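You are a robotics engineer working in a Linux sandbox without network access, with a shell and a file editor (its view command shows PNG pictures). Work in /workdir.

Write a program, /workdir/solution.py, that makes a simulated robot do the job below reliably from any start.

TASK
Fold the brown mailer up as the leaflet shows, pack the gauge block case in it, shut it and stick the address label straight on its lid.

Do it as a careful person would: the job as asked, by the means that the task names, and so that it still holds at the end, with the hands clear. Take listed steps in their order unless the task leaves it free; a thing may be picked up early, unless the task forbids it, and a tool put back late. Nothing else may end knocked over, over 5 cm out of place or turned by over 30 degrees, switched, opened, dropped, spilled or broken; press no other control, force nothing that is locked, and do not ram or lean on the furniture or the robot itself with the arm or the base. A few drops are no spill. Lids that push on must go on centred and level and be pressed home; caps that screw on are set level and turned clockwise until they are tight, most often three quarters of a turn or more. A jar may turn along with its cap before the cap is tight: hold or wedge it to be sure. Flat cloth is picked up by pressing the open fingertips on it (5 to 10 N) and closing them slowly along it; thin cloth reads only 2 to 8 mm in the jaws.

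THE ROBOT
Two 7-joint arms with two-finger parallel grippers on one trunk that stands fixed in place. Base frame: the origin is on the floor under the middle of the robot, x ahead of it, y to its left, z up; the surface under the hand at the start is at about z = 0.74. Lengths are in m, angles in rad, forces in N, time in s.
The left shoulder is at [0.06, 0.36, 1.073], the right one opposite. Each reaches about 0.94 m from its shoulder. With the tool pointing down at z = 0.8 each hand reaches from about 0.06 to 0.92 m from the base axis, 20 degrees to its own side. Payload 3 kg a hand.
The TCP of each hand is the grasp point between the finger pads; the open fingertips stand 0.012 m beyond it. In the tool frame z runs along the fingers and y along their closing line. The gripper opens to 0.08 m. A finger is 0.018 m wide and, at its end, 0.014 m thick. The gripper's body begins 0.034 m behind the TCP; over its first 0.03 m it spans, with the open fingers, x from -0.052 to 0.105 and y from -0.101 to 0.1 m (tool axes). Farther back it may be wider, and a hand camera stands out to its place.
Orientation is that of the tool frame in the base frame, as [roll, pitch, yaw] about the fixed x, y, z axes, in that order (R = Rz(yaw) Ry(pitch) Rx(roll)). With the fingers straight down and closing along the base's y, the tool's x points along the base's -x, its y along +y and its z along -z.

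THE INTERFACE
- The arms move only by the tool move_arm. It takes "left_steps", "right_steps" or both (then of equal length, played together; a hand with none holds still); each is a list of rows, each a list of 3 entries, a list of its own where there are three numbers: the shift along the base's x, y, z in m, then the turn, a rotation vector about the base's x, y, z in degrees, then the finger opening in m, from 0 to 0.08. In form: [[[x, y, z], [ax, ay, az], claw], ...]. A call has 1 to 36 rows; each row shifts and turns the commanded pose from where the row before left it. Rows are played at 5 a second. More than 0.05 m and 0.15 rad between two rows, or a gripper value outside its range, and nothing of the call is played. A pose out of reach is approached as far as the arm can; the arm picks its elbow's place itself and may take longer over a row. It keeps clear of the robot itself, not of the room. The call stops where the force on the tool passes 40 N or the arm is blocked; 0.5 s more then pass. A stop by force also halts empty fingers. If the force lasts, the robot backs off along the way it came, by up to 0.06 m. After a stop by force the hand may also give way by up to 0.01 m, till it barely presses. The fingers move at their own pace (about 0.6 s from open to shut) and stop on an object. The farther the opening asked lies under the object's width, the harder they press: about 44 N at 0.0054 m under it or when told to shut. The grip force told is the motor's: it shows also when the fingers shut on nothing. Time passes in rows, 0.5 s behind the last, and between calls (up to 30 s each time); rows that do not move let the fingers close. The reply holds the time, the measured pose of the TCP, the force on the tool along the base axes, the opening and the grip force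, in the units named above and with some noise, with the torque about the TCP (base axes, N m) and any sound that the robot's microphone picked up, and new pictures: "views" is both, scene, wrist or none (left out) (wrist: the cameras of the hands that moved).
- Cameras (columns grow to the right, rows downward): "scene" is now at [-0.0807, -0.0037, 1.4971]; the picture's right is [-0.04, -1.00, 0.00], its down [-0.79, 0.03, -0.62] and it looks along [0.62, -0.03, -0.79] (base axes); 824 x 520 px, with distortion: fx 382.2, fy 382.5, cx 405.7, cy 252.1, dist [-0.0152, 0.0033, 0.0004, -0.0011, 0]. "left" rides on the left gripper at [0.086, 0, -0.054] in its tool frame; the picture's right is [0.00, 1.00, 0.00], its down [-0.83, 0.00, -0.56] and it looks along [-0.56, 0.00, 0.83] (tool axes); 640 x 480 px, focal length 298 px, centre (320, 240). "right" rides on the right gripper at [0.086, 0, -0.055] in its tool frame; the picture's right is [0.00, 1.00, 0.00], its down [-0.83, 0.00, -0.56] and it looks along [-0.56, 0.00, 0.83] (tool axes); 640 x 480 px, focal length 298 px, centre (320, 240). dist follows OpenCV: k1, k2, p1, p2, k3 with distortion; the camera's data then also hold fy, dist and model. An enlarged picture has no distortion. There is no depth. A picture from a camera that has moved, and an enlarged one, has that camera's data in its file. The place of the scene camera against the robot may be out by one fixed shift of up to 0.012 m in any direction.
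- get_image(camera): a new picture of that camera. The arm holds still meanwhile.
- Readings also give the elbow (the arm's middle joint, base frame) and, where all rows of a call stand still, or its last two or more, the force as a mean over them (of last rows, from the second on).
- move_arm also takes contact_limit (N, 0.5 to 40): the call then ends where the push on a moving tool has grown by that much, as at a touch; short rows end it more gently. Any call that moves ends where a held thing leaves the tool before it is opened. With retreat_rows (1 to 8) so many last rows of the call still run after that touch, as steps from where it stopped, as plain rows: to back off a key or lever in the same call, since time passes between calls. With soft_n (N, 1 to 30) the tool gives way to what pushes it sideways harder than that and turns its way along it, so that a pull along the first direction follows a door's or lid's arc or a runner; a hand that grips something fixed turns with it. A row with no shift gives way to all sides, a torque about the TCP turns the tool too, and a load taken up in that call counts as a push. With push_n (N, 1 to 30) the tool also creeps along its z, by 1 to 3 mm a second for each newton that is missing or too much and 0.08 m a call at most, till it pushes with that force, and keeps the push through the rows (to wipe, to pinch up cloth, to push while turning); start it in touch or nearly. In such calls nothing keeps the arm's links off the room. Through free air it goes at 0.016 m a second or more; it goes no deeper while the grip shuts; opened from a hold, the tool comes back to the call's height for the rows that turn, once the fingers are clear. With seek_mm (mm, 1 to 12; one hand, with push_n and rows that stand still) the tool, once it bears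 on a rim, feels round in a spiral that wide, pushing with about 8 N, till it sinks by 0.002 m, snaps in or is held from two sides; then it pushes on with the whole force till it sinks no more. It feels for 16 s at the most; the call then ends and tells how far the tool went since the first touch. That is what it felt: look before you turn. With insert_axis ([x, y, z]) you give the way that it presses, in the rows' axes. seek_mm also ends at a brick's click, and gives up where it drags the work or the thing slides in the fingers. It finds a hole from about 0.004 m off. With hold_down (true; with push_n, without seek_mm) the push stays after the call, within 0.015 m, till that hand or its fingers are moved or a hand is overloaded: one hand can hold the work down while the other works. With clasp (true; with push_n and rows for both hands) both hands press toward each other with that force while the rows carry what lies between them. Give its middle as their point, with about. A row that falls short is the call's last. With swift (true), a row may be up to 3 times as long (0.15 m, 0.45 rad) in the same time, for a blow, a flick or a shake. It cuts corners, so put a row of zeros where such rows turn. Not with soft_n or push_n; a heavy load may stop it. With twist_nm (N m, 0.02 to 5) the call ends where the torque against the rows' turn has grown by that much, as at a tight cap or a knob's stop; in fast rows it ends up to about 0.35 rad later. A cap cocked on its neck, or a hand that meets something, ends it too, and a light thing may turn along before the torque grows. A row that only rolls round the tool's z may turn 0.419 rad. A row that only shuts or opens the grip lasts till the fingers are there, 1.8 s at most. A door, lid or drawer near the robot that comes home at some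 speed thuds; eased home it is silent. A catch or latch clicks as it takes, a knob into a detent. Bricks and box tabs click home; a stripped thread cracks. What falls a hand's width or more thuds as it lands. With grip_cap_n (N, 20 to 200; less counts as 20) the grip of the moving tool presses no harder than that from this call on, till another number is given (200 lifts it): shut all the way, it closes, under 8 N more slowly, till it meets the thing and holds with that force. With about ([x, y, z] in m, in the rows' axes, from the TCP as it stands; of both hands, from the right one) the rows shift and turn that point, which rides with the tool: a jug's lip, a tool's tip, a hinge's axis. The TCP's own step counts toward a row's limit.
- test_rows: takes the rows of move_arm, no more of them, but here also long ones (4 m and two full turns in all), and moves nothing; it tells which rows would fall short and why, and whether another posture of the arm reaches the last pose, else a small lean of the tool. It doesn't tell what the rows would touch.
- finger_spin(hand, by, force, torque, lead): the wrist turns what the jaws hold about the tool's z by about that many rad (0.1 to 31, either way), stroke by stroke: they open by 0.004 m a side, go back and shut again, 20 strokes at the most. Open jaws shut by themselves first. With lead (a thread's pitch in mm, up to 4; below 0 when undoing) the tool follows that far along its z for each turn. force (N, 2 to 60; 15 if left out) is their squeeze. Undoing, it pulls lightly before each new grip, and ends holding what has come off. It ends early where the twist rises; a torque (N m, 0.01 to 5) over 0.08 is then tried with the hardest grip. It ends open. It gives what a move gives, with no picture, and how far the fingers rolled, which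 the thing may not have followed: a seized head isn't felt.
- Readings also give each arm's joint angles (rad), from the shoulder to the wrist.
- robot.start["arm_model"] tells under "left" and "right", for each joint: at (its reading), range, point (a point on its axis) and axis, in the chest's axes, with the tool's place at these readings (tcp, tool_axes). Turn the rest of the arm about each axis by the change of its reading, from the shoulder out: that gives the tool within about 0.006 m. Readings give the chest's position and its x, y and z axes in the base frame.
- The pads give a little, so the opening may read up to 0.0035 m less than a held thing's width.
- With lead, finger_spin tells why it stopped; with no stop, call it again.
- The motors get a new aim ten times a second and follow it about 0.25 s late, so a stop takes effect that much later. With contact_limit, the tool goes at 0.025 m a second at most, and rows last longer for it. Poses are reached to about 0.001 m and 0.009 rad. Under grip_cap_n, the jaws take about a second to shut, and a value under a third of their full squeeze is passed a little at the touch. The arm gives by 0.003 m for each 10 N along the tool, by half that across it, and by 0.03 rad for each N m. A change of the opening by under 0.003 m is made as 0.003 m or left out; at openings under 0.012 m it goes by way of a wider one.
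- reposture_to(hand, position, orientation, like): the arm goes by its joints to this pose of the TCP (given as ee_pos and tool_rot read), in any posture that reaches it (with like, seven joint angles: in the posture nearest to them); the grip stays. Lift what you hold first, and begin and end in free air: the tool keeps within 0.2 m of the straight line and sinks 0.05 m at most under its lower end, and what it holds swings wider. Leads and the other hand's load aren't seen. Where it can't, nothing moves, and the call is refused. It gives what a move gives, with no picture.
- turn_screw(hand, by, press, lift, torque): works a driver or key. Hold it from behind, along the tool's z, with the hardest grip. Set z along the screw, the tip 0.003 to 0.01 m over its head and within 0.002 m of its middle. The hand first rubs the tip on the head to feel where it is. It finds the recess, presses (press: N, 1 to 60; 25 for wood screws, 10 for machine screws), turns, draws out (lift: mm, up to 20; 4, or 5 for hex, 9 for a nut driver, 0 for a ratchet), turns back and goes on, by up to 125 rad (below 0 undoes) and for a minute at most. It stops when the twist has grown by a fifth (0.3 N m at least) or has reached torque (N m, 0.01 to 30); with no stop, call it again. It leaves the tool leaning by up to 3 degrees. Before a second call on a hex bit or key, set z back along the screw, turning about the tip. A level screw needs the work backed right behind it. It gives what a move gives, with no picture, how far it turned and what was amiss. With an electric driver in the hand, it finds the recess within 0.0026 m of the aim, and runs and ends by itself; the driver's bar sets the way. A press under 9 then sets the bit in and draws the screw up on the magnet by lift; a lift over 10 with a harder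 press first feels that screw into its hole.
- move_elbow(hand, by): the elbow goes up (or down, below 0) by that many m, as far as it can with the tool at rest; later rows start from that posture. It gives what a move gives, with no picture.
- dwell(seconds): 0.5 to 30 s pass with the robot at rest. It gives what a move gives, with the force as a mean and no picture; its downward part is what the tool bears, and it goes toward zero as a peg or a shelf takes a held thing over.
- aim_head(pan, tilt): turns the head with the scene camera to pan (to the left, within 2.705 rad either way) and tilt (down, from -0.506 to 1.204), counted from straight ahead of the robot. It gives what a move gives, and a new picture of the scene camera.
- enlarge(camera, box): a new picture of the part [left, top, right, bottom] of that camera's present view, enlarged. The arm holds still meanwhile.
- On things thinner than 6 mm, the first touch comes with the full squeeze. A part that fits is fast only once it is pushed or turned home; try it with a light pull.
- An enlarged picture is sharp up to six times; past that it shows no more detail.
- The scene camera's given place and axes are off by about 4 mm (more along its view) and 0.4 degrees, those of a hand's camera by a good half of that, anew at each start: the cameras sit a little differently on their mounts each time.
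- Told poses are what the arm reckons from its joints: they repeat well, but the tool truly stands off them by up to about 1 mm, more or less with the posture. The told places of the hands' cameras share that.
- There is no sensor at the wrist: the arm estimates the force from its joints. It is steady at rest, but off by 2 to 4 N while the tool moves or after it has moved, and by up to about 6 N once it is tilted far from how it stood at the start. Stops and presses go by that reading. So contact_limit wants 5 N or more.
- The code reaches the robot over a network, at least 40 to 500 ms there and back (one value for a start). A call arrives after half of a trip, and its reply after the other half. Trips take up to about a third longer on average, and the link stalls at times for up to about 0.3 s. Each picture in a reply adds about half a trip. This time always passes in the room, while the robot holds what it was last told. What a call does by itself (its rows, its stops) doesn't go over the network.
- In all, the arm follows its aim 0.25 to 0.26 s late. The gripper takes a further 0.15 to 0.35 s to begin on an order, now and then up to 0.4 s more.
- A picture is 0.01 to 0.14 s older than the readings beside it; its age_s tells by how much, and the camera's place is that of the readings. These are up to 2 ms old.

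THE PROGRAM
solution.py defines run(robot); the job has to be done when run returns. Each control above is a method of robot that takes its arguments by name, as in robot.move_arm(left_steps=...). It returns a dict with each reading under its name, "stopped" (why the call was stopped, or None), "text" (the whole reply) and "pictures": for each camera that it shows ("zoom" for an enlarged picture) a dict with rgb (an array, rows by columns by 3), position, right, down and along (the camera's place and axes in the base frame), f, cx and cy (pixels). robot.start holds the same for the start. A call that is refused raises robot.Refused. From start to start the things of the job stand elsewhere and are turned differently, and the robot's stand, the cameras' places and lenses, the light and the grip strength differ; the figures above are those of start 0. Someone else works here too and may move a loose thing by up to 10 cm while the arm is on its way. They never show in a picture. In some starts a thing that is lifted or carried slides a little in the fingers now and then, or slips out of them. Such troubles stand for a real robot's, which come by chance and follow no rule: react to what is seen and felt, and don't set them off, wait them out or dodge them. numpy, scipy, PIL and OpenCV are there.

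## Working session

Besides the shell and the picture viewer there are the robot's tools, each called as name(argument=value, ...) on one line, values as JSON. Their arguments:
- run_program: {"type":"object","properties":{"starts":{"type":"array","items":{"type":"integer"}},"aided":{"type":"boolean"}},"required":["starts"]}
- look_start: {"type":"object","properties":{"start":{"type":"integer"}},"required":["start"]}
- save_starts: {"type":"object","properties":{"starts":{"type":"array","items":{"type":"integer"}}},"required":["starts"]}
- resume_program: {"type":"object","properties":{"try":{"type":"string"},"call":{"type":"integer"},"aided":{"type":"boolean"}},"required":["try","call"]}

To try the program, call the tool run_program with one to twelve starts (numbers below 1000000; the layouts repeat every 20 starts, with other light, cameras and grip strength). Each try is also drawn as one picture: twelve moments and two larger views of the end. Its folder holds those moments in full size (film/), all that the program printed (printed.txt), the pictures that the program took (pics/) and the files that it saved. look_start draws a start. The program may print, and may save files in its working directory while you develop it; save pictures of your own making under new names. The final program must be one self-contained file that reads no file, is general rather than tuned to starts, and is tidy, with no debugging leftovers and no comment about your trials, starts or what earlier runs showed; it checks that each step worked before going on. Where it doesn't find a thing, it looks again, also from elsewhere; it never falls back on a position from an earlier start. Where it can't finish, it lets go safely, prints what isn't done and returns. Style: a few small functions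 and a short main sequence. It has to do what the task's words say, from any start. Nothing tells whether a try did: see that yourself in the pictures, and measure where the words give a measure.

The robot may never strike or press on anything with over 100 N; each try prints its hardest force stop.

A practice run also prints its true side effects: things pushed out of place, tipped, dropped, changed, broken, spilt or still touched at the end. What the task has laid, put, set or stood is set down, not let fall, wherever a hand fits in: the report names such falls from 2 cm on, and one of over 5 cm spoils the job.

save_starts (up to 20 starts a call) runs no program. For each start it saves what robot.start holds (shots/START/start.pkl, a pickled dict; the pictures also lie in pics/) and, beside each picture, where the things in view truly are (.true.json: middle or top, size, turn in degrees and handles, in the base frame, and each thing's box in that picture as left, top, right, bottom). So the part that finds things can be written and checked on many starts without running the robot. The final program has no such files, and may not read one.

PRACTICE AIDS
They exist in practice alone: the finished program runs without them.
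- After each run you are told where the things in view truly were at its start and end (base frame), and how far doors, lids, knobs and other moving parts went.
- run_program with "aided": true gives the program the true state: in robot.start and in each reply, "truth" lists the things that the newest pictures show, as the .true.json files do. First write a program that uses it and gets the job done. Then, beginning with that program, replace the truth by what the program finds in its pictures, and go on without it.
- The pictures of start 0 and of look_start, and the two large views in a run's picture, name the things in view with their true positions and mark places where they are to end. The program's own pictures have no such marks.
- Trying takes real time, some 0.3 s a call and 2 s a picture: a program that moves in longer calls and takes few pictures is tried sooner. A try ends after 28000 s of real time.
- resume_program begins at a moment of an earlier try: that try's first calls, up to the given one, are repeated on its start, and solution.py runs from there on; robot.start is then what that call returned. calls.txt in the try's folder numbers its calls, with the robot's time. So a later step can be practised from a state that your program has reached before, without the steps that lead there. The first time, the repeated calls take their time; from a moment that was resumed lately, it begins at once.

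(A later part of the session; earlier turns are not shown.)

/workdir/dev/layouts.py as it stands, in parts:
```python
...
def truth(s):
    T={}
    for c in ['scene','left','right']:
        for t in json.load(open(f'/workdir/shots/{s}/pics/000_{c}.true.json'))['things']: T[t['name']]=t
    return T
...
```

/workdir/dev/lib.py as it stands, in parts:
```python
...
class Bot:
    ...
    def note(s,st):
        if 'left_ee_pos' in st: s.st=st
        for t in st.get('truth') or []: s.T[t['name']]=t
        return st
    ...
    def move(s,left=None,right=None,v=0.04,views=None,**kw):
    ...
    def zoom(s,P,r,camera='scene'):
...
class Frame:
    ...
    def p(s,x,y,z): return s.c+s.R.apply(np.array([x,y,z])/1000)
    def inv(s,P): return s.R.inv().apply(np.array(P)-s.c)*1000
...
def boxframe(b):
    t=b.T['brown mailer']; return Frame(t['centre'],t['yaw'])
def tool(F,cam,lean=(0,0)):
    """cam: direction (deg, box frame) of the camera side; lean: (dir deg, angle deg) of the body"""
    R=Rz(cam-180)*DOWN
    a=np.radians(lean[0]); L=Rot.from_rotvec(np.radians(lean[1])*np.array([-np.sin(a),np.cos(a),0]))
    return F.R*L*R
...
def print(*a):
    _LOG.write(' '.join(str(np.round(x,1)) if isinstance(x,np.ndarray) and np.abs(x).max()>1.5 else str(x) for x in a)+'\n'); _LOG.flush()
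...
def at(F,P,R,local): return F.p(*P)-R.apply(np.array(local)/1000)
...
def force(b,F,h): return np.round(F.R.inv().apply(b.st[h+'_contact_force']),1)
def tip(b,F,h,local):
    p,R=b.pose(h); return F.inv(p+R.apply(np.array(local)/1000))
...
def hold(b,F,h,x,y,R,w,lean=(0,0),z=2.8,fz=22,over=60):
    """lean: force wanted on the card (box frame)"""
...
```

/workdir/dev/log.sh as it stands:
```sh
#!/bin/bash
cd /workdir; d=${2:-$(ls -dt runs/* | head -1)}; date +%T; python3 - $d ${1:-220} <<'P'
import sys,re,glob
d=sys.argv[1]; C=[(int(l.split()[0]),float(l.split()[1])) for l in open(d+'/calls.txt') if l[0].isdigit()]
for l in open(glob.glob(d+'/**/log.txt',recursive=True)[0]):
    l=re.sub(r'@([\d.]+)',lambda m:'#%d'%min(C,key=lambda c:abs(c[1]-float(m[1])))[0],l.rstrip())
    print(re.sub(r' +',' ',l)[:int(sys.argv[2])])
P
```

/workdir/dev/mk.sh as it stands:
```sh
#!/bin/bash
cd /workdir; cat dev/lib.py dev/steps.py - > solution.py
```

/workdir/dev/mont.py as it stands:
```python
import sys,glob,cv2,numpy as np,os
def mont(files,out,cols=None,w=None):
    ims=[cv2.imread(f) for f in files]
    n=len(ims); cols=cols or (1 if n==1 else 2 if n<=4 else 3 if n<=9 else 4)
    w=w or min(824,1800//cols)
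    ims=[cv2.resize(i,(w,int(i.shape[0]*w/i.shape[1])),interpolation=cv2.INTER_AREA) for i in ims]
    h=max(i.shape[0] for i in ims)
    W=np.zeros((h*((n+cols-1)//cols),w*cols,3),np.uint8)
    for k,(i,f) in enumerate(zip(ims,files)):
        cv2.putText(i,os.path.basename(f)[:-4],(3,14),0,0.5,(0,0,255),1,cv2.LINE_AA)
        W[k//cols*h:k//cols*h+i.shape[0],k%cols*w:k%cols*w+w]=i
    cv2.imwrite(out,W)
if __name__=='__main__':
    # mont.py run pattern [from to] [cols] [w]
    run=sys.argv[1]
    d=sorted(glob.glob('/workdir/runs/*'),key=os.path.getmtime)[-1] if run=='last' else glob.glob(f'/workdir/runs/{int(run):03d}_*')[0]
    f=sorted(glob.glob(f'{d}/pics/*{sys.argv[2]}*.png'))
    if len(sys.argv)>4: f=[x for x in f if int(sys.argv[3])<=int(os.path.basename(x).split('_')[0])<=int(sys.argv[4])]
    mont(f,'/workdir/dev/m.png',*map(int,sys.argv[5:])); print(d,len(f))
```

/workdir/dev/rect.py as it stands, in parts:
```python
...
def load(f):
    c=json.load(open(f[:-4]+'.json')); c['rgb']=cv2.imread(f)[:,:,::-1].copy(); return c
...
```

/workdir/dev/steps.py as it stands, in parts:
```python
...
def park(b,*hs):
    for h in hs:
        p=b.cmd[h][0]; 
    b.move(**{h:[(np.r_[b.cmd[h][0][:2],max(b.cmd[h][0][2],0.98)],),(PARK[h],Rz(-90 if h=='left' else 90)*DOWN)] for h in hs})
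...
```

View /workdir/dev/m.png

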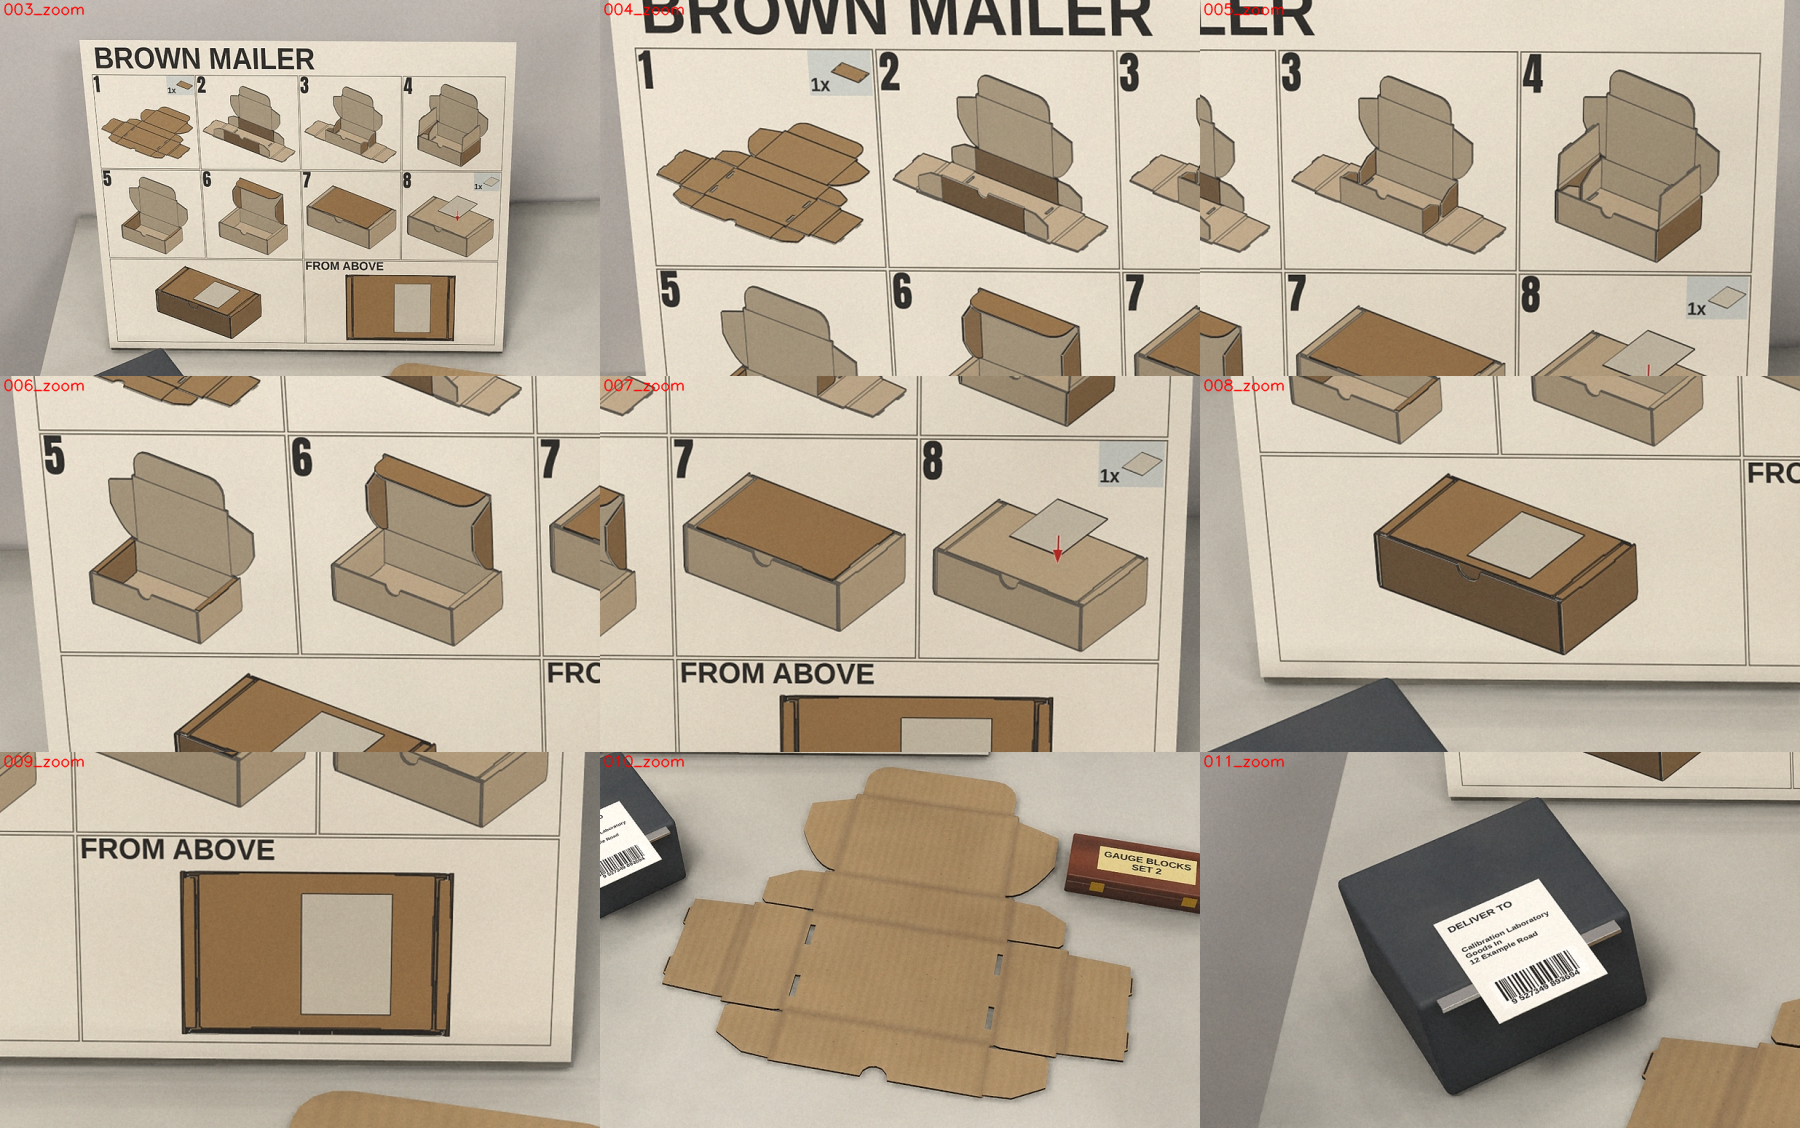

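```bash
cd /workdir; cat runs/070_start0/calls.txt | cut -c1-150; dev/log.sh 400; dev/mk.sh <<'E'
def run(robot):
    b=Bot(robot); b.note(robot.get_image(camera='scene')); F=boxframe(b); h='left'
    P=lambda G,y,z,th,w=None:(at(G,(0,y,z),tool(G,180,(270,90-th)),(0,0,12)),tool(G,180,(270,90-th)),w)
    b.move(right=(b.cmd['right'][0]+[0,0,.1],)); park(b,'right')
    Z=lambda:(b.zoom(F.p(0,0,20),.08),print(b.T['address label'],b.st['left_gripper_width'],force(b,F,'left')))
    b.move(left=[(b.cmd[h][0]+[0,0,.03],),P(F,7,150,58),P(F,7,75,58)],v=.02); Z()
    b.move(left=P(F,7,58,58),v=.003); Z()
    b.move(left=P(F,-4,42,58),v=.003); Z()
    b.move(left=P(F,-14,27,58),v=.003); Z()
    b.move(left=P(F,-20,17,58),v=.003); Z()
    b.move(left=[(None,None,.01)]*3); Z()
    b.move(left=P(F,-45,17,58),v=.003); Z()
    b.move(left=P(F,-65,40,58),v=.003); Z()
E
```

```text
1 3.5 s reposture_to
2 7.2 s reposture_to
3 9.4 s move_arm
4 11.4 s move_arm
5 11.7 s enlarge
6 14.0 s move_arm
7 14.3 s enlarge
8 16.3 s move_arm
9 16.6 s enlarge
10 18.5 s move_arm
11 18.8 s enlarge
12 21.6 s move_arm
13 21.9 s enlarge
14 24.0 s move_arm
15 24.3 s enlarge
16 24.8 s enlarge
16:44:15
{'name': 'address label', 'centre': [0.559, 0.198, 0.815], 'size': [0.06, 0.08, 0.0], 'yaw': -59.0, 'tilt': 0, 'foot_top_z': [0.815, 0.816]} {'name': 'label feeder', 'centre': [0.596, 0.221, 0.777], 'size': [0.12, 0.118, 0.075], 'yaw': -59.0, 'tilt': 0, 'foot_top_z': [0.74, 0.815]}
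plan right [0.01, 1.57, 0.43, 0.83, 1.2, 1.89, 0.9] [0.53, 0.85, 0.81, -0.01] [0.01, 1.57, 0.43, 0.83, 1.2, 1.89, 0.9]
 >> the right wrist leant on something, up to 23 N
 >> stops so far: 1
plan left [-0.73, 0.94, 1.41, 2.56, -2.01, 1.66, 0.86] [1.58, 2.39, 1.44, 1.41] [-0.41, 1.25, 1.16, 2.31, -2.22, 1.15, 0.31]
 >> stops so far: 1
 >> stops so far: 1
 >> stops so far: 1
{'name': 'address label', 'centre': [0.559, 0.198, 0.815], 'size': [0.06, 0.08, 0.0], 'yaw': -59.0, 'tilt': 0, 'foot_top_z': [0.815, 0.816]} 0.03
 >> stops so far: 1
{'name': 'address label', 'centre': [0.559, 0.198, 0.816], 'size': [0.06, 0.08, 0.0], 'yaw': -59.0, 'tilt': 0, 'foot_top_z': [0.815, 0.816]} 0.012
 >> stops so far: 1
{'name': 'address label', 'centre': [0.56, 0.199, 0.822], 'size': [0.06, 0.08, 0.0], 'yaw': -59.0, 'tilt': 0, 'foot_top_z': [0.815, 0.829]} 0.0004
 >> stops so far: 1
{'name': 'address label', 'centre': [0.559, 0.198, 0.826], 'size': [0.06, 0.08, 0.0], 'yaw': -59.0, 'tilt': 12, 'foot_top_z': [0.815, 0.836]} 0.0
 >> stops so far: 1
{'name': 'address label', 'centre': [0.549, 0.193, 0.851], 'size': [0.06, 0.08, 0.0], 'yaw': -59.0, 'tilt': 40, 'foot_top_z': [0.826, 0.876]} 0.0
 >> stops so far: 1
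{'name': 'address label', 'centre': [0.509, 0.169, 0.871], 'size': [0.06, 0.08, 0.0], 'yaw': -59.0, 'tilt': 40, 'foot_top_z': [0.845, 0.896]} 0.0
#14 end [-189.9 -30.2 156.3] [-1.1 -0.6 0.8] ([0.465, -0.039, 0.741], -104.0, 0)
```

resume_program(try="070_start0", call=14, aided=true)

```text
start 0: the program ran to its end; ended at 59 s after 21 calls; force stops 0; side effects: parcel label is still touched; picture: runs/071_start0/film.png
truly, at the start (base frame, m): brown mailer middle [0.465, -0.039, 0.741], turned -104.0 degrees; gauge block case middle [0.558, -0.265, 0.752], turned -106.0 degrees; brown mailer inside top [0.469, -0.04, 0.743], turned -104.0 degrees; address label middle [0.559, 0.198, 0.815], turned -59.0 degrees; label feeder middle [0.596, 0.221, 0.777], turned -59.0 degrees; brown mailer left inner wall middle [0.506, 0.124, 0.741], turned to 0.0 degrees (shut 90.0, open 0.0); brown mailer right wall top middle [0.43, -0.176, 0.741], turned to 0.0 degrees (shut 90.0, open 0.0); brown mailer right inner wall middle [0.424, -0.202, 0.741], turned to 0.0 degrees (shut 90.0, open 0.0); brown mailer right back ear middle [0.512, -0.162, 0.741], turned to 0.0 degrees (shut 90.0, open 0.0); brown mailer left wall top middle [0.499, 0.097, 0.741], turned to 0.0 degrees (shut 90.0, open 0.0); brown mailer right outer wall middle [0.437, -0.149, 0.741], turned to -0.0 degrees (shut 90.0, open 0.0); brown mailer left outer wall middle [0.492, 0.07, 0.741], turned to -0.0 degrees (shut 90.0, open 0.0); small round plug gauge middle [0.48, -0.407, 0.786], turned -90.0 degrees; brown mailer right lid wing middle [0.591, -0.169, 0.741], turned to 0.0 degrees (shut 90.0, open 0.0); brown mailer left back ear middle [0.564, 0.046, 0.741], turned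 to 0.0 degrees (shut 90.0, open 0.0); brown mailer right front ear middle [0.365, -0.125, 0.741], turned to -0.0 degrees (shut 90.0, open 0.0)
truly, at the end (base frame, m): brown mailer middle [0.402, -0.024, 0.741], turned -106.0 degrees; gauge block case middle [0.558, -0.265, 0.752], turned -106.0 degrees; brown mailer inside top [0.405, -0.025, 0.743], turned -106.0 degrees; address label middle [0.42, -0.03, 0.765], turned -106.0 degrees; brown mailer front wall middle [0.328, -0.003, 0.742], turned to 0.1 degrees (shut 90.0, open 0.0); brown mailer back wall middle [0.476, -0.046, 0.742], turned to -0.0 degrees (shut 90.0, open 0.0); brown mailer left outer wall middle [0.433, 0.084, 0.742], turned to 0.0 degrees (shut 90.0, open 0.0); brown mailer right outer wall middle [0.371, -0.133, 0.742], turned to 0.1 degrees (shut 90.0, open 0.0); brown mailer left front ear middle [0.358, 0.1, 0.742], turned to 0.0 degrees (shut 90.0, open 0.0); brown mailer right front ear middle [0.299, -0.107, 0.742], turned to 0.0 degrees (shut 90.0, open 0.0); brown mailer left back ear middle [0.504, 0.058, 0.742], turned to 0.0 degrees (shut 90.0, open 0.0); brown mailer right back ear middle [0.445, -0.149, 0.742], turned to 0.0 degrees (shut 90.0, open 0.0); brown mailer left wall top middle [0.44, 0.111, 0.742], turned to -0.0 degrees (shut 90.0, open 0.0); brown mailer right wall top middle [0.363, -0.16, 0.742], turned to -0.0 degrees (shut 90.0, open 0.0); brown mailer lid middle [0.548, -0.066, 0.742], turned to -0.0 degrees (shut 90.0, open 0.0); brown mailer left inner wall middle [0.448, 0.137, 0.742], turned to -0.0 degrees (shut 90.0, open 0.0)
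truly, parts that move: brown mailer left inner wall turns from 90 (shut) to 0 (open) degrees: 0 at the start, 0 to 0 on the way, -0 at the end; brown mailer right wall top turns from 90 (shut) to 0 (open) degrees: 0 at the start, 0 to 0 on the way, -0 at the end; brown mailer right inner wall turns from 90 (shut) to 0 (open) degrees: 0 at the start, 0 to 0 on the way, -0 at the end; brown mailer right back ear turns from 90 (shut) to 0 (open) degrees: 0 at the start, 0 to 0 on the way, 0 at the end; brown mailer left wall top turns from 90 (shut) to 0 (open) degrees: 0 at the start, 0 to 0 on the way, -0 at the end; brown mailer right outer wall turns from 90 (shut) to 0 (open) degrees: -0 at the start, -0 to 0.1 on the way, 0.1 at the end; brown mailer left outer wall turns from 90 (shut) to 0 (open) degrees: -0 at the start, -0 to 0.1 on the way, 0 at the end; brown mailer right lid wing turns from 90 (shut) to 0 (open) degrees: 0 at the start, 0 to 0 on the way, 0 at the end
```

```bash
cd /workdir; dev/log.sh 300 | grep -v stops; python3 dev/mont.py last zoom 0 99 3 560
```

```text
16:46:39
{'name': 'address label', 'centre': [0.485, -0.045, 0.79], 'size': [0.06, 0.08, 0.0], 'yaw': -104.0, 'tilt': 61, 'foot_top_z': [0.755, 0.825]} 0.0 [-1.4 -0. 1. ]
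{'name': 'address label', 'centre': [0.489, -0.046, 0.775], 'size': [0.06, 0.08, 0.0], 'yaw': -104.0, 'tilt': 53, 'foot_top_z': [0.743, 0.807]} 0.0 [-0.8 -0.8 1.4]
{'name': 'address label', 'centre': [0.485, -0.044, 0.767], 'size': [0.06, 0.08, 0.0], 'yaw': -104.0, 'tilt': 35, 'foot_top_z': [0.743, 0.792]} 0.0 [-1. 1. 1.1]
{'name': 'address label', 'centre': [0.478, -0.043, 0.76], 'size': [0.06, 0.08, 0.0], 'yaw': -104.0, 'tilt': 19, 'foot_top_z': [0.743, 0.777]} 0.0 [-0.1 0.5 1. ]
{'name': 'address label', 'centre': [0.473, -0.042, 0.755], 'size': [0.06, 0.08, 0.0], 'yaw': -104.0, 'tilt': 2, 'foot_top_z': [0.743, 0.767]} 0.0 [-0.6 -1. 1.1]
{'name': 'address label', 'centre': [0.47, -0.041, 0.754], 'size': [0.06, 0.08, 0.0], 'yaw': -104.0, 'tilt': 1, 'foot_top_z': [0.743, 0.765]} 0.01 [ 0.4 -0.7 1. ]
{'name': 'address label', 'centre': [0.448, -0.036, 0.754], 'size': [0.06, 0.08, 0.0], 'yaw': -105.0, 'tilt': 20, 'foot_top_z': [0.743, 0.765]} 0.01 [0.3 1.3 1.8]
{'name': 'address label', 'centre': [0.42, -0.03, 0.765], 'size': [0.06, 0.08, 0.0], 'yaw': -106.0, 'tilt': 50, 'foot_top_z': [0.743, 0.787]} 0.01 [-0.3 0.7 -0.7]
/workdir/runs/071_start0 8
```

View /workdir/dev/m.png

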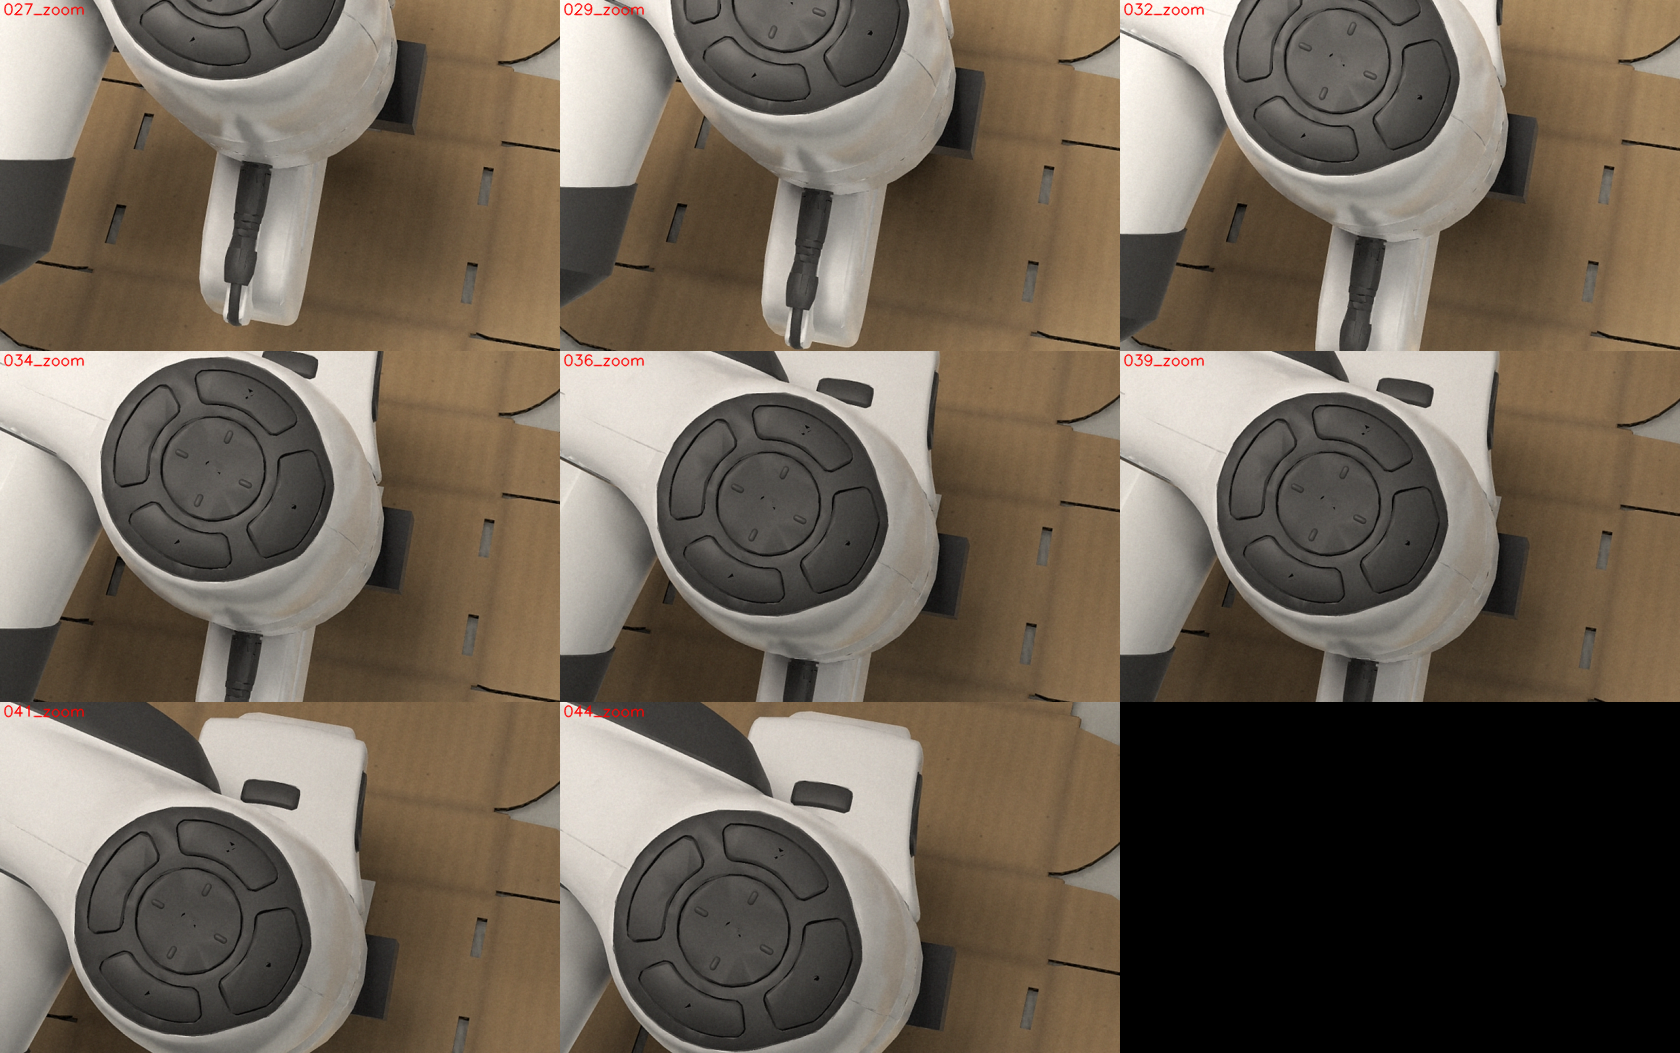

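```bash
cd /workdir; tail -22 runs/071_start0/calls.txt | tr '\n' ';'; dev/mk.sh <<'E'
def run(robot):
    b=Bot(robot); b.note(robot.get_image(camera='scene')); F=boxframe(b); h='left'
    P=lambda G,y,z,th,w=None:(at(G,(0,y,z),tool(G,180,(270,90-th)),(0,0,12)),tool(G,180,(270,90-th)),w)
    def Z():
        b.note(robot.dwell(seconds=1)); b.zoom(F.p(0,-10,15),.05,'left'); t=b.T['address label']; print(F.inv(t['centre']),t['yaw'],t['tilt'],t['foot_top_z'],b.st['left_gripper_width'],force(b,F,'left'),force(b,F,'right'),tip(b,F,'left',(0,0,12)))
    hold(b,F,'right',120,0,tool(F,0,(0,27)),0.06,(0,0),fz=20,over=70); Z()
    b.move(left=[(None,None,.01)]*3); Z()
    for y in (-25,-30,-35,-40,-45,-50,-60): b.move(left=P(F,y,17,58),v=.001); Z()
    b.move(left=P(F,-65,40,58),v=.003); Z()
E
```

```text
14 24.0 s move_arm;15 24.3 s get_image;16 26.1 s move_arm;17 34.1 s move_arm;18 35.1 s move_arm;19 39.7 s move_arm;20 40.0 s get_image;21 40.5 s enlarge;22 42.6 s move_arm;23 42.9 s enlarge;24 45.3 s move_arm;25 45.6 s enlarge;26 48.0 s move_arm;27 48.3 s enlarge;28 50.0 s move_arm;29 50.3 s enlarge;30 52.1 s move_arm;31 52.4 s enlarge;32 55.2 s move_arm;33 55.5 s enlarge;34 58.6 s move_arm;35 58.9 s enlarge;
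```

resume_program(try="071_start0", call=28, aided=true)

```text
start 0: the program ran to its end; ended at 100 s after 34 calls; force stops 0; side effects: mailer right side is still touched; picture: runs/072_start0/film.png
truly, at the start (base frame, m): brown mailer middle [0.465, -0.039, 0.741], turned -104.0 degrees; gauge block case middle [0.558, -0.265, 0.752], turned -106.0 degrees; brown mailer inside top [0.469, -0.04, 0.743], turned -104.0 degrees; address label middle [0.559, 0.198, 0.815], turned -59.0 degrees; label feeder middle [0.596, 0.221, 0.777], turned -59.0 degrees; brown mailer left inner wall middle [0.506, 0.124, 0.741], turned to 0.0 degrees (shut 90.0, open 0.0); brown mailer right wall top middle [0.43, -0.176, 0.741], turned to 0.0 degrees (shut 90.0, open 0.0); brown mailer right inner wall middle [0.424, -0.202, 0.741], turned to 0.0 degrees (shut 90.0, open 0.0); brown mailer right back ear middle [0.512, -0.162, 0.741], turned to 0.0 degrees (shut 90.0, open 0.0); brown mailer left wall top middle [0.499, 0.097, 0.741], turned to 0.0 degrees (shut 90.0, open 0.0); brown mailer right outer wall middle [0.437, -0.149, 0.741], turned to -0.0 degrees (shut 90.0, open 0.0); brown mailer left outer wall middle [0.492, 0.07, 0.741], turned to -0.0 degrees (shut 90.0, open 0.0); small round plug gauge middle [0.48, -0.407, 0.786], turned -90.0 degrees; brown mailer right lid wing middle [0.591, -0.169, 0.741], turned to 0.0 degrees (shut 90.0, open 0.0); brown mailer left back ear middle [0.564, 0.046, 0.741], turned to 0.0 degrees (shut 90.0, open 0.0); brown mailer right front ear middle [0.365, -0.125, 0.741], turned to -0.0 degrees (shut 90.0, open 0.0)
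truly, at the end (base frame, m): brown mailer middle [0.46, -0.038, 0.741], turned -104.0 degrees; gauge block case middle [0.558, -0.265, 0.752], turned -106.0 degrees; brown mailer inside top [0.464, -0.039, 0.743], turned -104.0 degrees; address label middle [0.467, -0.04, 0.744], turned -104.0 degrees; brown mailer right outer wall middle [0.432, -0.148, 0.741], turned to -0.1 degrees (shut 90.0, open 0.0); brown mailer right wall top middle [0.425, -0.175, 0.741], turned to 0.6 degrees (shut 90.0, open 0.0); brown mailer front wall middle [0.385, -0.02, 0.742], turned to 0.1 degrees (shut 90.0, open 0.0); brown mailer right inner wall middle [0.419, -0.201, 0.742], turned to -0.0 degrees (shut 90.0, open 0.0); brown mailer right back ear middle [0.507, -0.161, 0.742], turned to 0.0 degrees (shut 90.0, open 0.0); brown mailer right front ear middle [0.36, -0.124, 0.742], turned to 0.1 degrees (shut 90.0, open 0.0); brown mailer left front ear middle [0.413, 0.085, 0.742], turned to 0.0 degrees (shut 90.0, open 0.0); brown mailer back wall middle [0.535, -0.057, 0.742], turned to 0.0 degrees (shut 90.0, open 0.0); brown mailer left outer wall middle [0.487, 0.071, 0.742], turned to -0.0 degrees (shut 90.0, open 0.0); brown mailer right lid wing middle [0.586, -0.167, 0.742], turned to 0.0 degrees (shut 90.0, open 0.0); brown mailer left wall top middle [0.494, 0.098, 0.742], turned to -0.0 degrees (shut 90.0, open 0.0); brown mailer left back ear middle [0.559, 0.048, 0.742], turned to 0.0 degrees (shut 90.0, open 0.0)
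truly, parts that move: brown mailer left inner wall turns from 90 (shut) to 0 (open) degrees: 0 at the start, 0 to 0 on the way, -0 at the end; brown mailer right wall top turns from 90 (shut) to 0 (open) degrees: 0 at the start, 0 to 0.6 on the way, 0.6 at the end; brown mailer right inner wall turns from 90 (shut) to 0 (open) degrees: 0 at the start, 0 to 0 on the way, -0 at the end; brown mailer right back ear turns from 90 (shut) to 0 (open) degrees: 0 at the start, 0 to 0 on the way, 0 at the end; brown mailer left wall top turns from 90 (shut) to 0 (open) degrees: 0 at the start, 0 to 0 on the way, -0 at the end; brown mailer right outer wall turns from 90 (shut) to 0 (open) degrees: -0 at the start, -0.1 to -0 on the way, -0.1 at the end; brown mailer left outer wall turns from 90 (shut) to 0 (open) degrees: -0 at the start, -0 to -0 on the way, -0 at the end; brown mailer right lid wing turns from 90 (shut) to 0 (open) degrees: 0 at the start, 0 to 0 on the way, 0 at the end
```

```bash
cd /workdir; dev/log.sh 300 | grep -v stops; python3 dev/mont.py last zoom 30 199 4 420
```

```text
16:49:47
hold [-1. 1.1 0.5] [ 1.1 -2.7 18.8] [ 0.1 -0.3 -6. ]
[ 0.7 13.6 15. ] -104.0 2 [0.743, 0.767] 0.0 [0.1 0.1 0.1] [ 0.1 -1.6 19.3] [ 0.3 -14.7 17.9]
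[ 0.5 10.4 14. ] -104.0 1 [0.743, 0.765] 0.01 [-0. -0.3 0.1] [ 0.2 -1.6 19.2] [ 0.3 -15. 18.1]
[ 0.2 7.3 10. ] -104.0 10 [0.743, 0.757] 0.01 [1.2 0.8 0.3] [ 0.2 -1.5 19.2] [ -0.1 -25.3 17.1]
[0.2 7.3 4. ] -104.0 1 [0.743, 0.745] 0.01 [0.2 1.2 0.7] [ 0.1 -1.5 19.2] [ -0.1 -30.1 16.9]
[0.2 7.3 4. ] -104.0 1 [0.743, 0.745] 0.01 [-0.5 2.4 0.5] [ 0. -1.3 19.2] [ 0.2 -35.4 16.8]
[0.2 7.3 4. ] -104.0 1 [0.743, 0.745] 0.01 [-0.3 2.2 0.3] [-0. -1.5 19.1] [ 0.6 -40.6 16.3]
[0.2 7.3 4. ] -104.0 1 [0.743, 0.745] 0.01 [ 0.2 2.7 -1.3] [-0.1 -1.4 19.1] [ 0.7 -45.7 16.7]
[0.2 7.3 4. ] -104.0 1 [0.743, 0.745] 0.01 [-0.6 1.4 -0.4] [-0.1 -1.2 19.1] [ 1. -50.3 16.2]
[0.2 7.3 4. ] -104.0 1 [0.743, 0.745] 0.01 [-0.7 1.2 0.3] [-0. -1.2 19. ] [ 1.4 -60.6 17. ]
[0.2 7.3 4. ] -104.0 1 [0.743, 0.745] 0.01 [-0.8 -0.7 0.4] [-0.1 -1.2 19.1] [ 0.6 -66.1 39.4]
/workdir/runs/072_start0 10
```

View /workdir/dev/m.png

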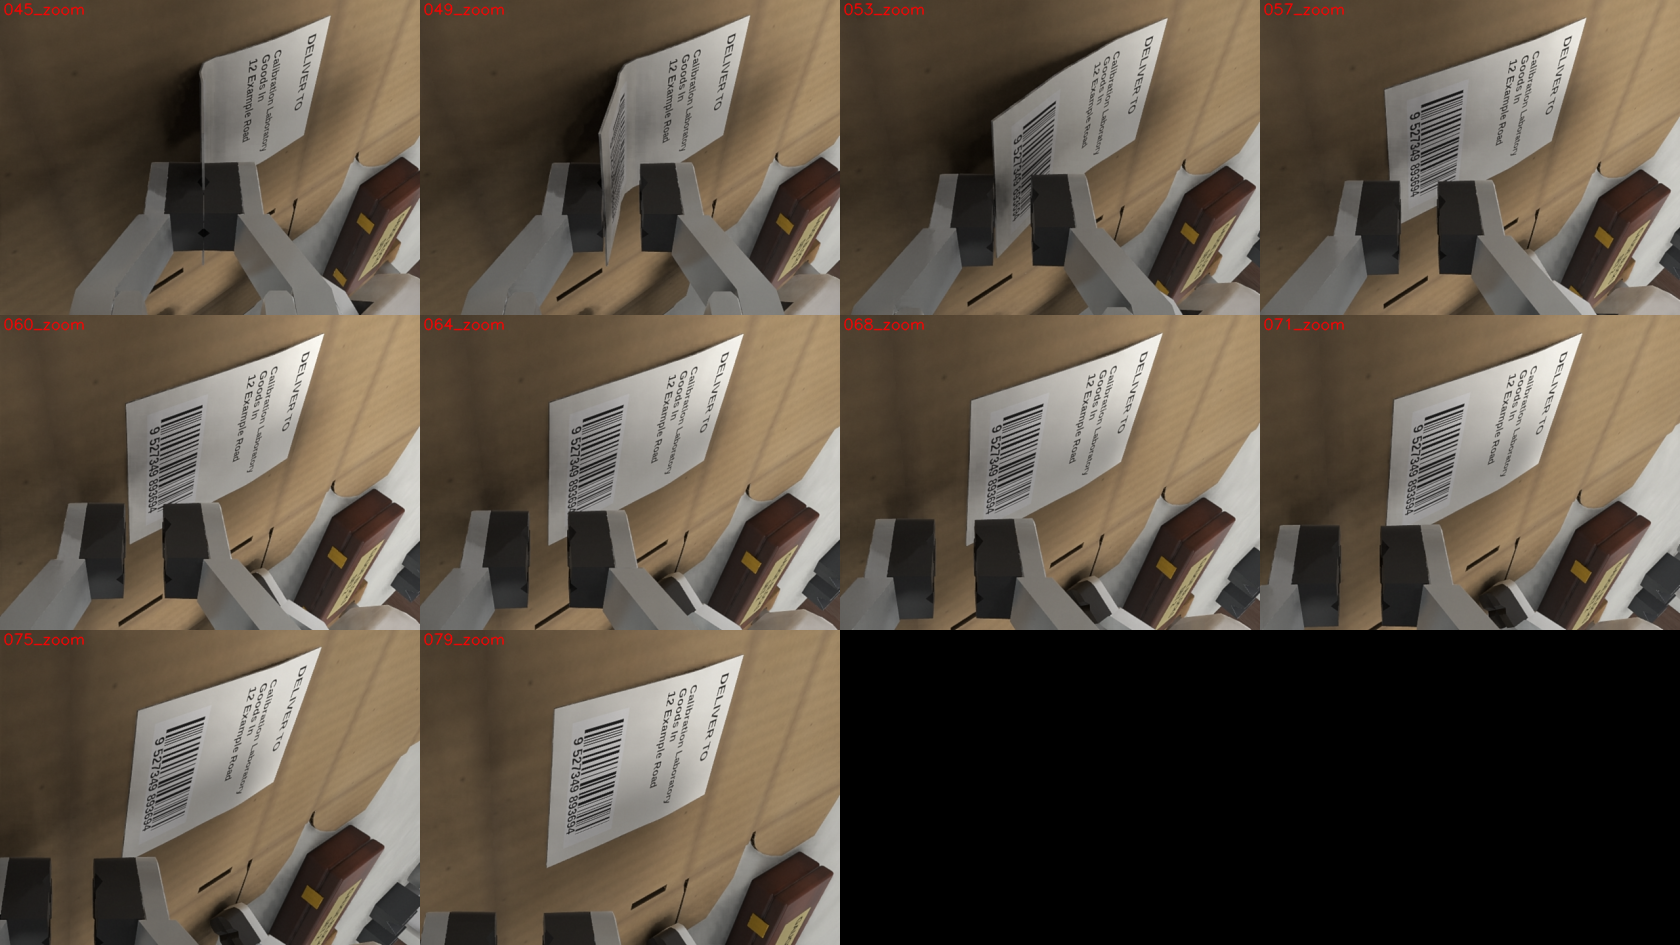

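```bash
cd /workdir; python3 dev/layouts.py; python3 - <<'E'
import sys; sys.path.insert(0,'dev')
from layouts import *
for s in range(20):
    T=truth(s); st=pickle.load(open(f'shots/{s}/start.pkl','rb'))
    print(s,[(k[:10],t['centre'][:2],t['yaw']) for k,t in T.items() if k in('brown mailer','gauge block case','label feeder')],[k for k in T if not k.startswith('brown') and k not in('gauge block case','label feeder','address label')])
print(st.keys())
E
```

```text
0 [('brown mail', [0.465, -0.039], -104.0), ('gauge bloc', [0.558, -0.265], -106.0), ('label feed', [0.596, 0.221], -59.0)] ['small round plug gauge']
1 [('brown mail', [0.543, -0.071], -87.0), ('gauge bloc', [0.679, -0.288], -70.0), ('label feed', [0.702, 0.142], -92.0)] ['square plug gauge', 'small round plug gauge']
2 [('brown mail', [0.54, -0.135], -63.0), ('gauge bloc', [0.811, -0.262], 168.0)] ['square plug gauge', 'small round plug gauge', 'triangle plug gauge']
3 [('brown mail', [0.439, 0.055], -91.0), ('gauge bloc', [0.638, -0.16], 154.0), ('label feed', [0.629, 0.314], -95.0)] ['triangle plug gauge', 'small round plug gauge', 'large round plug gauge', 'square plug gauge']
4 [('brown mail', [0.485, -0.147], -93.0), ('gauge bloc', [0.61, -0.372], 55.0), ('label feed', [0.691, 0.125], -103.0)] ['square plug gauge']
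5 [('brown mail', [0.49, -0.062], -137.0), ('gauge bloc', [0.575, -0.328], 11.0)] []
6 [('brown mail', [0.375, -0.031], -121.0), ('gauge bloc', [0.52, -0.303], 168.0), ('label feed', [0.569, 0.201], -95.0)] ['mailer leaflet', 'triangle plug gauge']
7 [('brown mail', [0.562, -0.181], -77.0), ('gauge bloc', [0.733, -0.317], 11.0), ('label feed', [0.728, 0.138], -104.0)] ['square plug gauge', 'small round plug gauge']
8 [('brown mail', [0.374, -0.068], -80.0), ('gauge bloc', [0.532, -0.291], -147.0), ('label feed', [0.54, 0.178], -92.0)] ['mailer leaflet', 'large round plug gauge', 'triangle plug gauge', 'small round plug gauge', 'gauge holder', 'square plug gauge']
9 [('brown mail', [0.529, -0.085], -100.0), ('gauge bloc', [0.665, -0.314], -58.0), ('label feed', [0.671, 0.196], -92.0)] ['square plug gauge', 'small round plug gauge', 'triangle plug gauge']
10 [('brown mail', [0.404, 0.087], -114.0), ('gauge bloc', [0.518, -0.189], 150.0), ('label feed', [0.581, 0.255], -74.0)] ['triangle plug gauge', 'small round plug gauge', 'large round plug gauge', 'square plug gauge', 'gauge holder']
11 [('brown mail', [0.491, -0.011], 74.0), ('gauge bloc', [0.521, -0.216], 39.0), ('label feed', [0.619, 0.294], -62.0)] ['large round plug gauge', 'triangle plug gauge', 'small round plug gauge', 'gauge holder', 'square plug gauge']
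12 [('brown mail', [0.544, -0.041], -113.0), ('gauge bloc', [0.662, -0.272], 170.0), ('label feed', [0.749, 0.161], -107.0)] ['square plug gauge', 'small round plug gauge', 'triangle plug gauge']
13 [('brown mail', [0.394, 0.046], -91.0), ('gauge bloc', [0.594, -0.193], -79.0), ('label feed', [0.537, 0.316], -90.0)] ['large round plug gauge', 'triangle plug gauge', 'small round plug gauge', 'gauge holder', 'square plug gauge']
14 [('brown mail', [0.388, -0.163], -94.0), ('gauge bloc', [0.67, -0.329], 71.0), ('label feed', [0.599, 0.139], -88.0)] ['small round plug gauge', 'square plug gauge', 'triangle plug gauge', 'large round plug gauge', 'gauge holder']
15 [('brown mail', [0.492, 0.034], -128.0), ('gauge bloc', [0.609, -0.285], -30.0), ('label feed', [0.701, 0.174], -76.0)] ['square plug gauge', 'small round plug gauge', 'triangle plug gauge', 'gauge holder', 'large round plug gauge']
16 [('brown mail', [0.436, 0.104], -100.0), ('gauge bloc', [0.6, -0.144], 31.0), ('label feed', [0.62, 0.331], -95.0)] ['large round plug gauge', 'triangle plug gauge', 'small round plug gauge']
17 [('brown mail', [0.42, -0.059], -81.0), ('gauge bloc', [0.599, -0.235], 111.0), ('label feed', [0.53, 0.235], -119.0)] ['triangle plug gauge', 'small round plug gauge', 'large round plug gauge', 'square plug gauge', 'gauge holder']
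18 [('brown mail', [0.489, 0.065], 126.0), ('gauge bloc', [0.59, -0.266], -172.0), ('label feed', [0.583, 0.265], -79.0)] ['triangle plug gauge', 'small round plug gauge', 'large round plug gauge', 'square plug gauge', 'gauge holder']
19 [('brown mail', [0.547, 0.027], -100.0), ('gauge bloc', [0.643, -0.216], -71.0), ('label feed', [0.702, 0.246], -68.0)] ['small round plug gauge', 'triangle plug gauge', 'square plug gauge', 'large round plug gauge']
dict_keys(['stopped', 'text', 'clock', 'left_ee_pos', 'left_tool_rot', 'left_contact_force', 'left_moment', 'left_gripper_width', 'left_finger_force', 'left_joint angles', 'left_elbow', 'right_ee_pos', 'right_tool_rot', 'right_contact_force', 'right_moment', 'right_gripper_width', 'right_finger_force', 'right_joint angles', 'right_elbow', 'chest position', 'chest axes', 'head pan, tilt', 'pictures', 'arm_model'])
```

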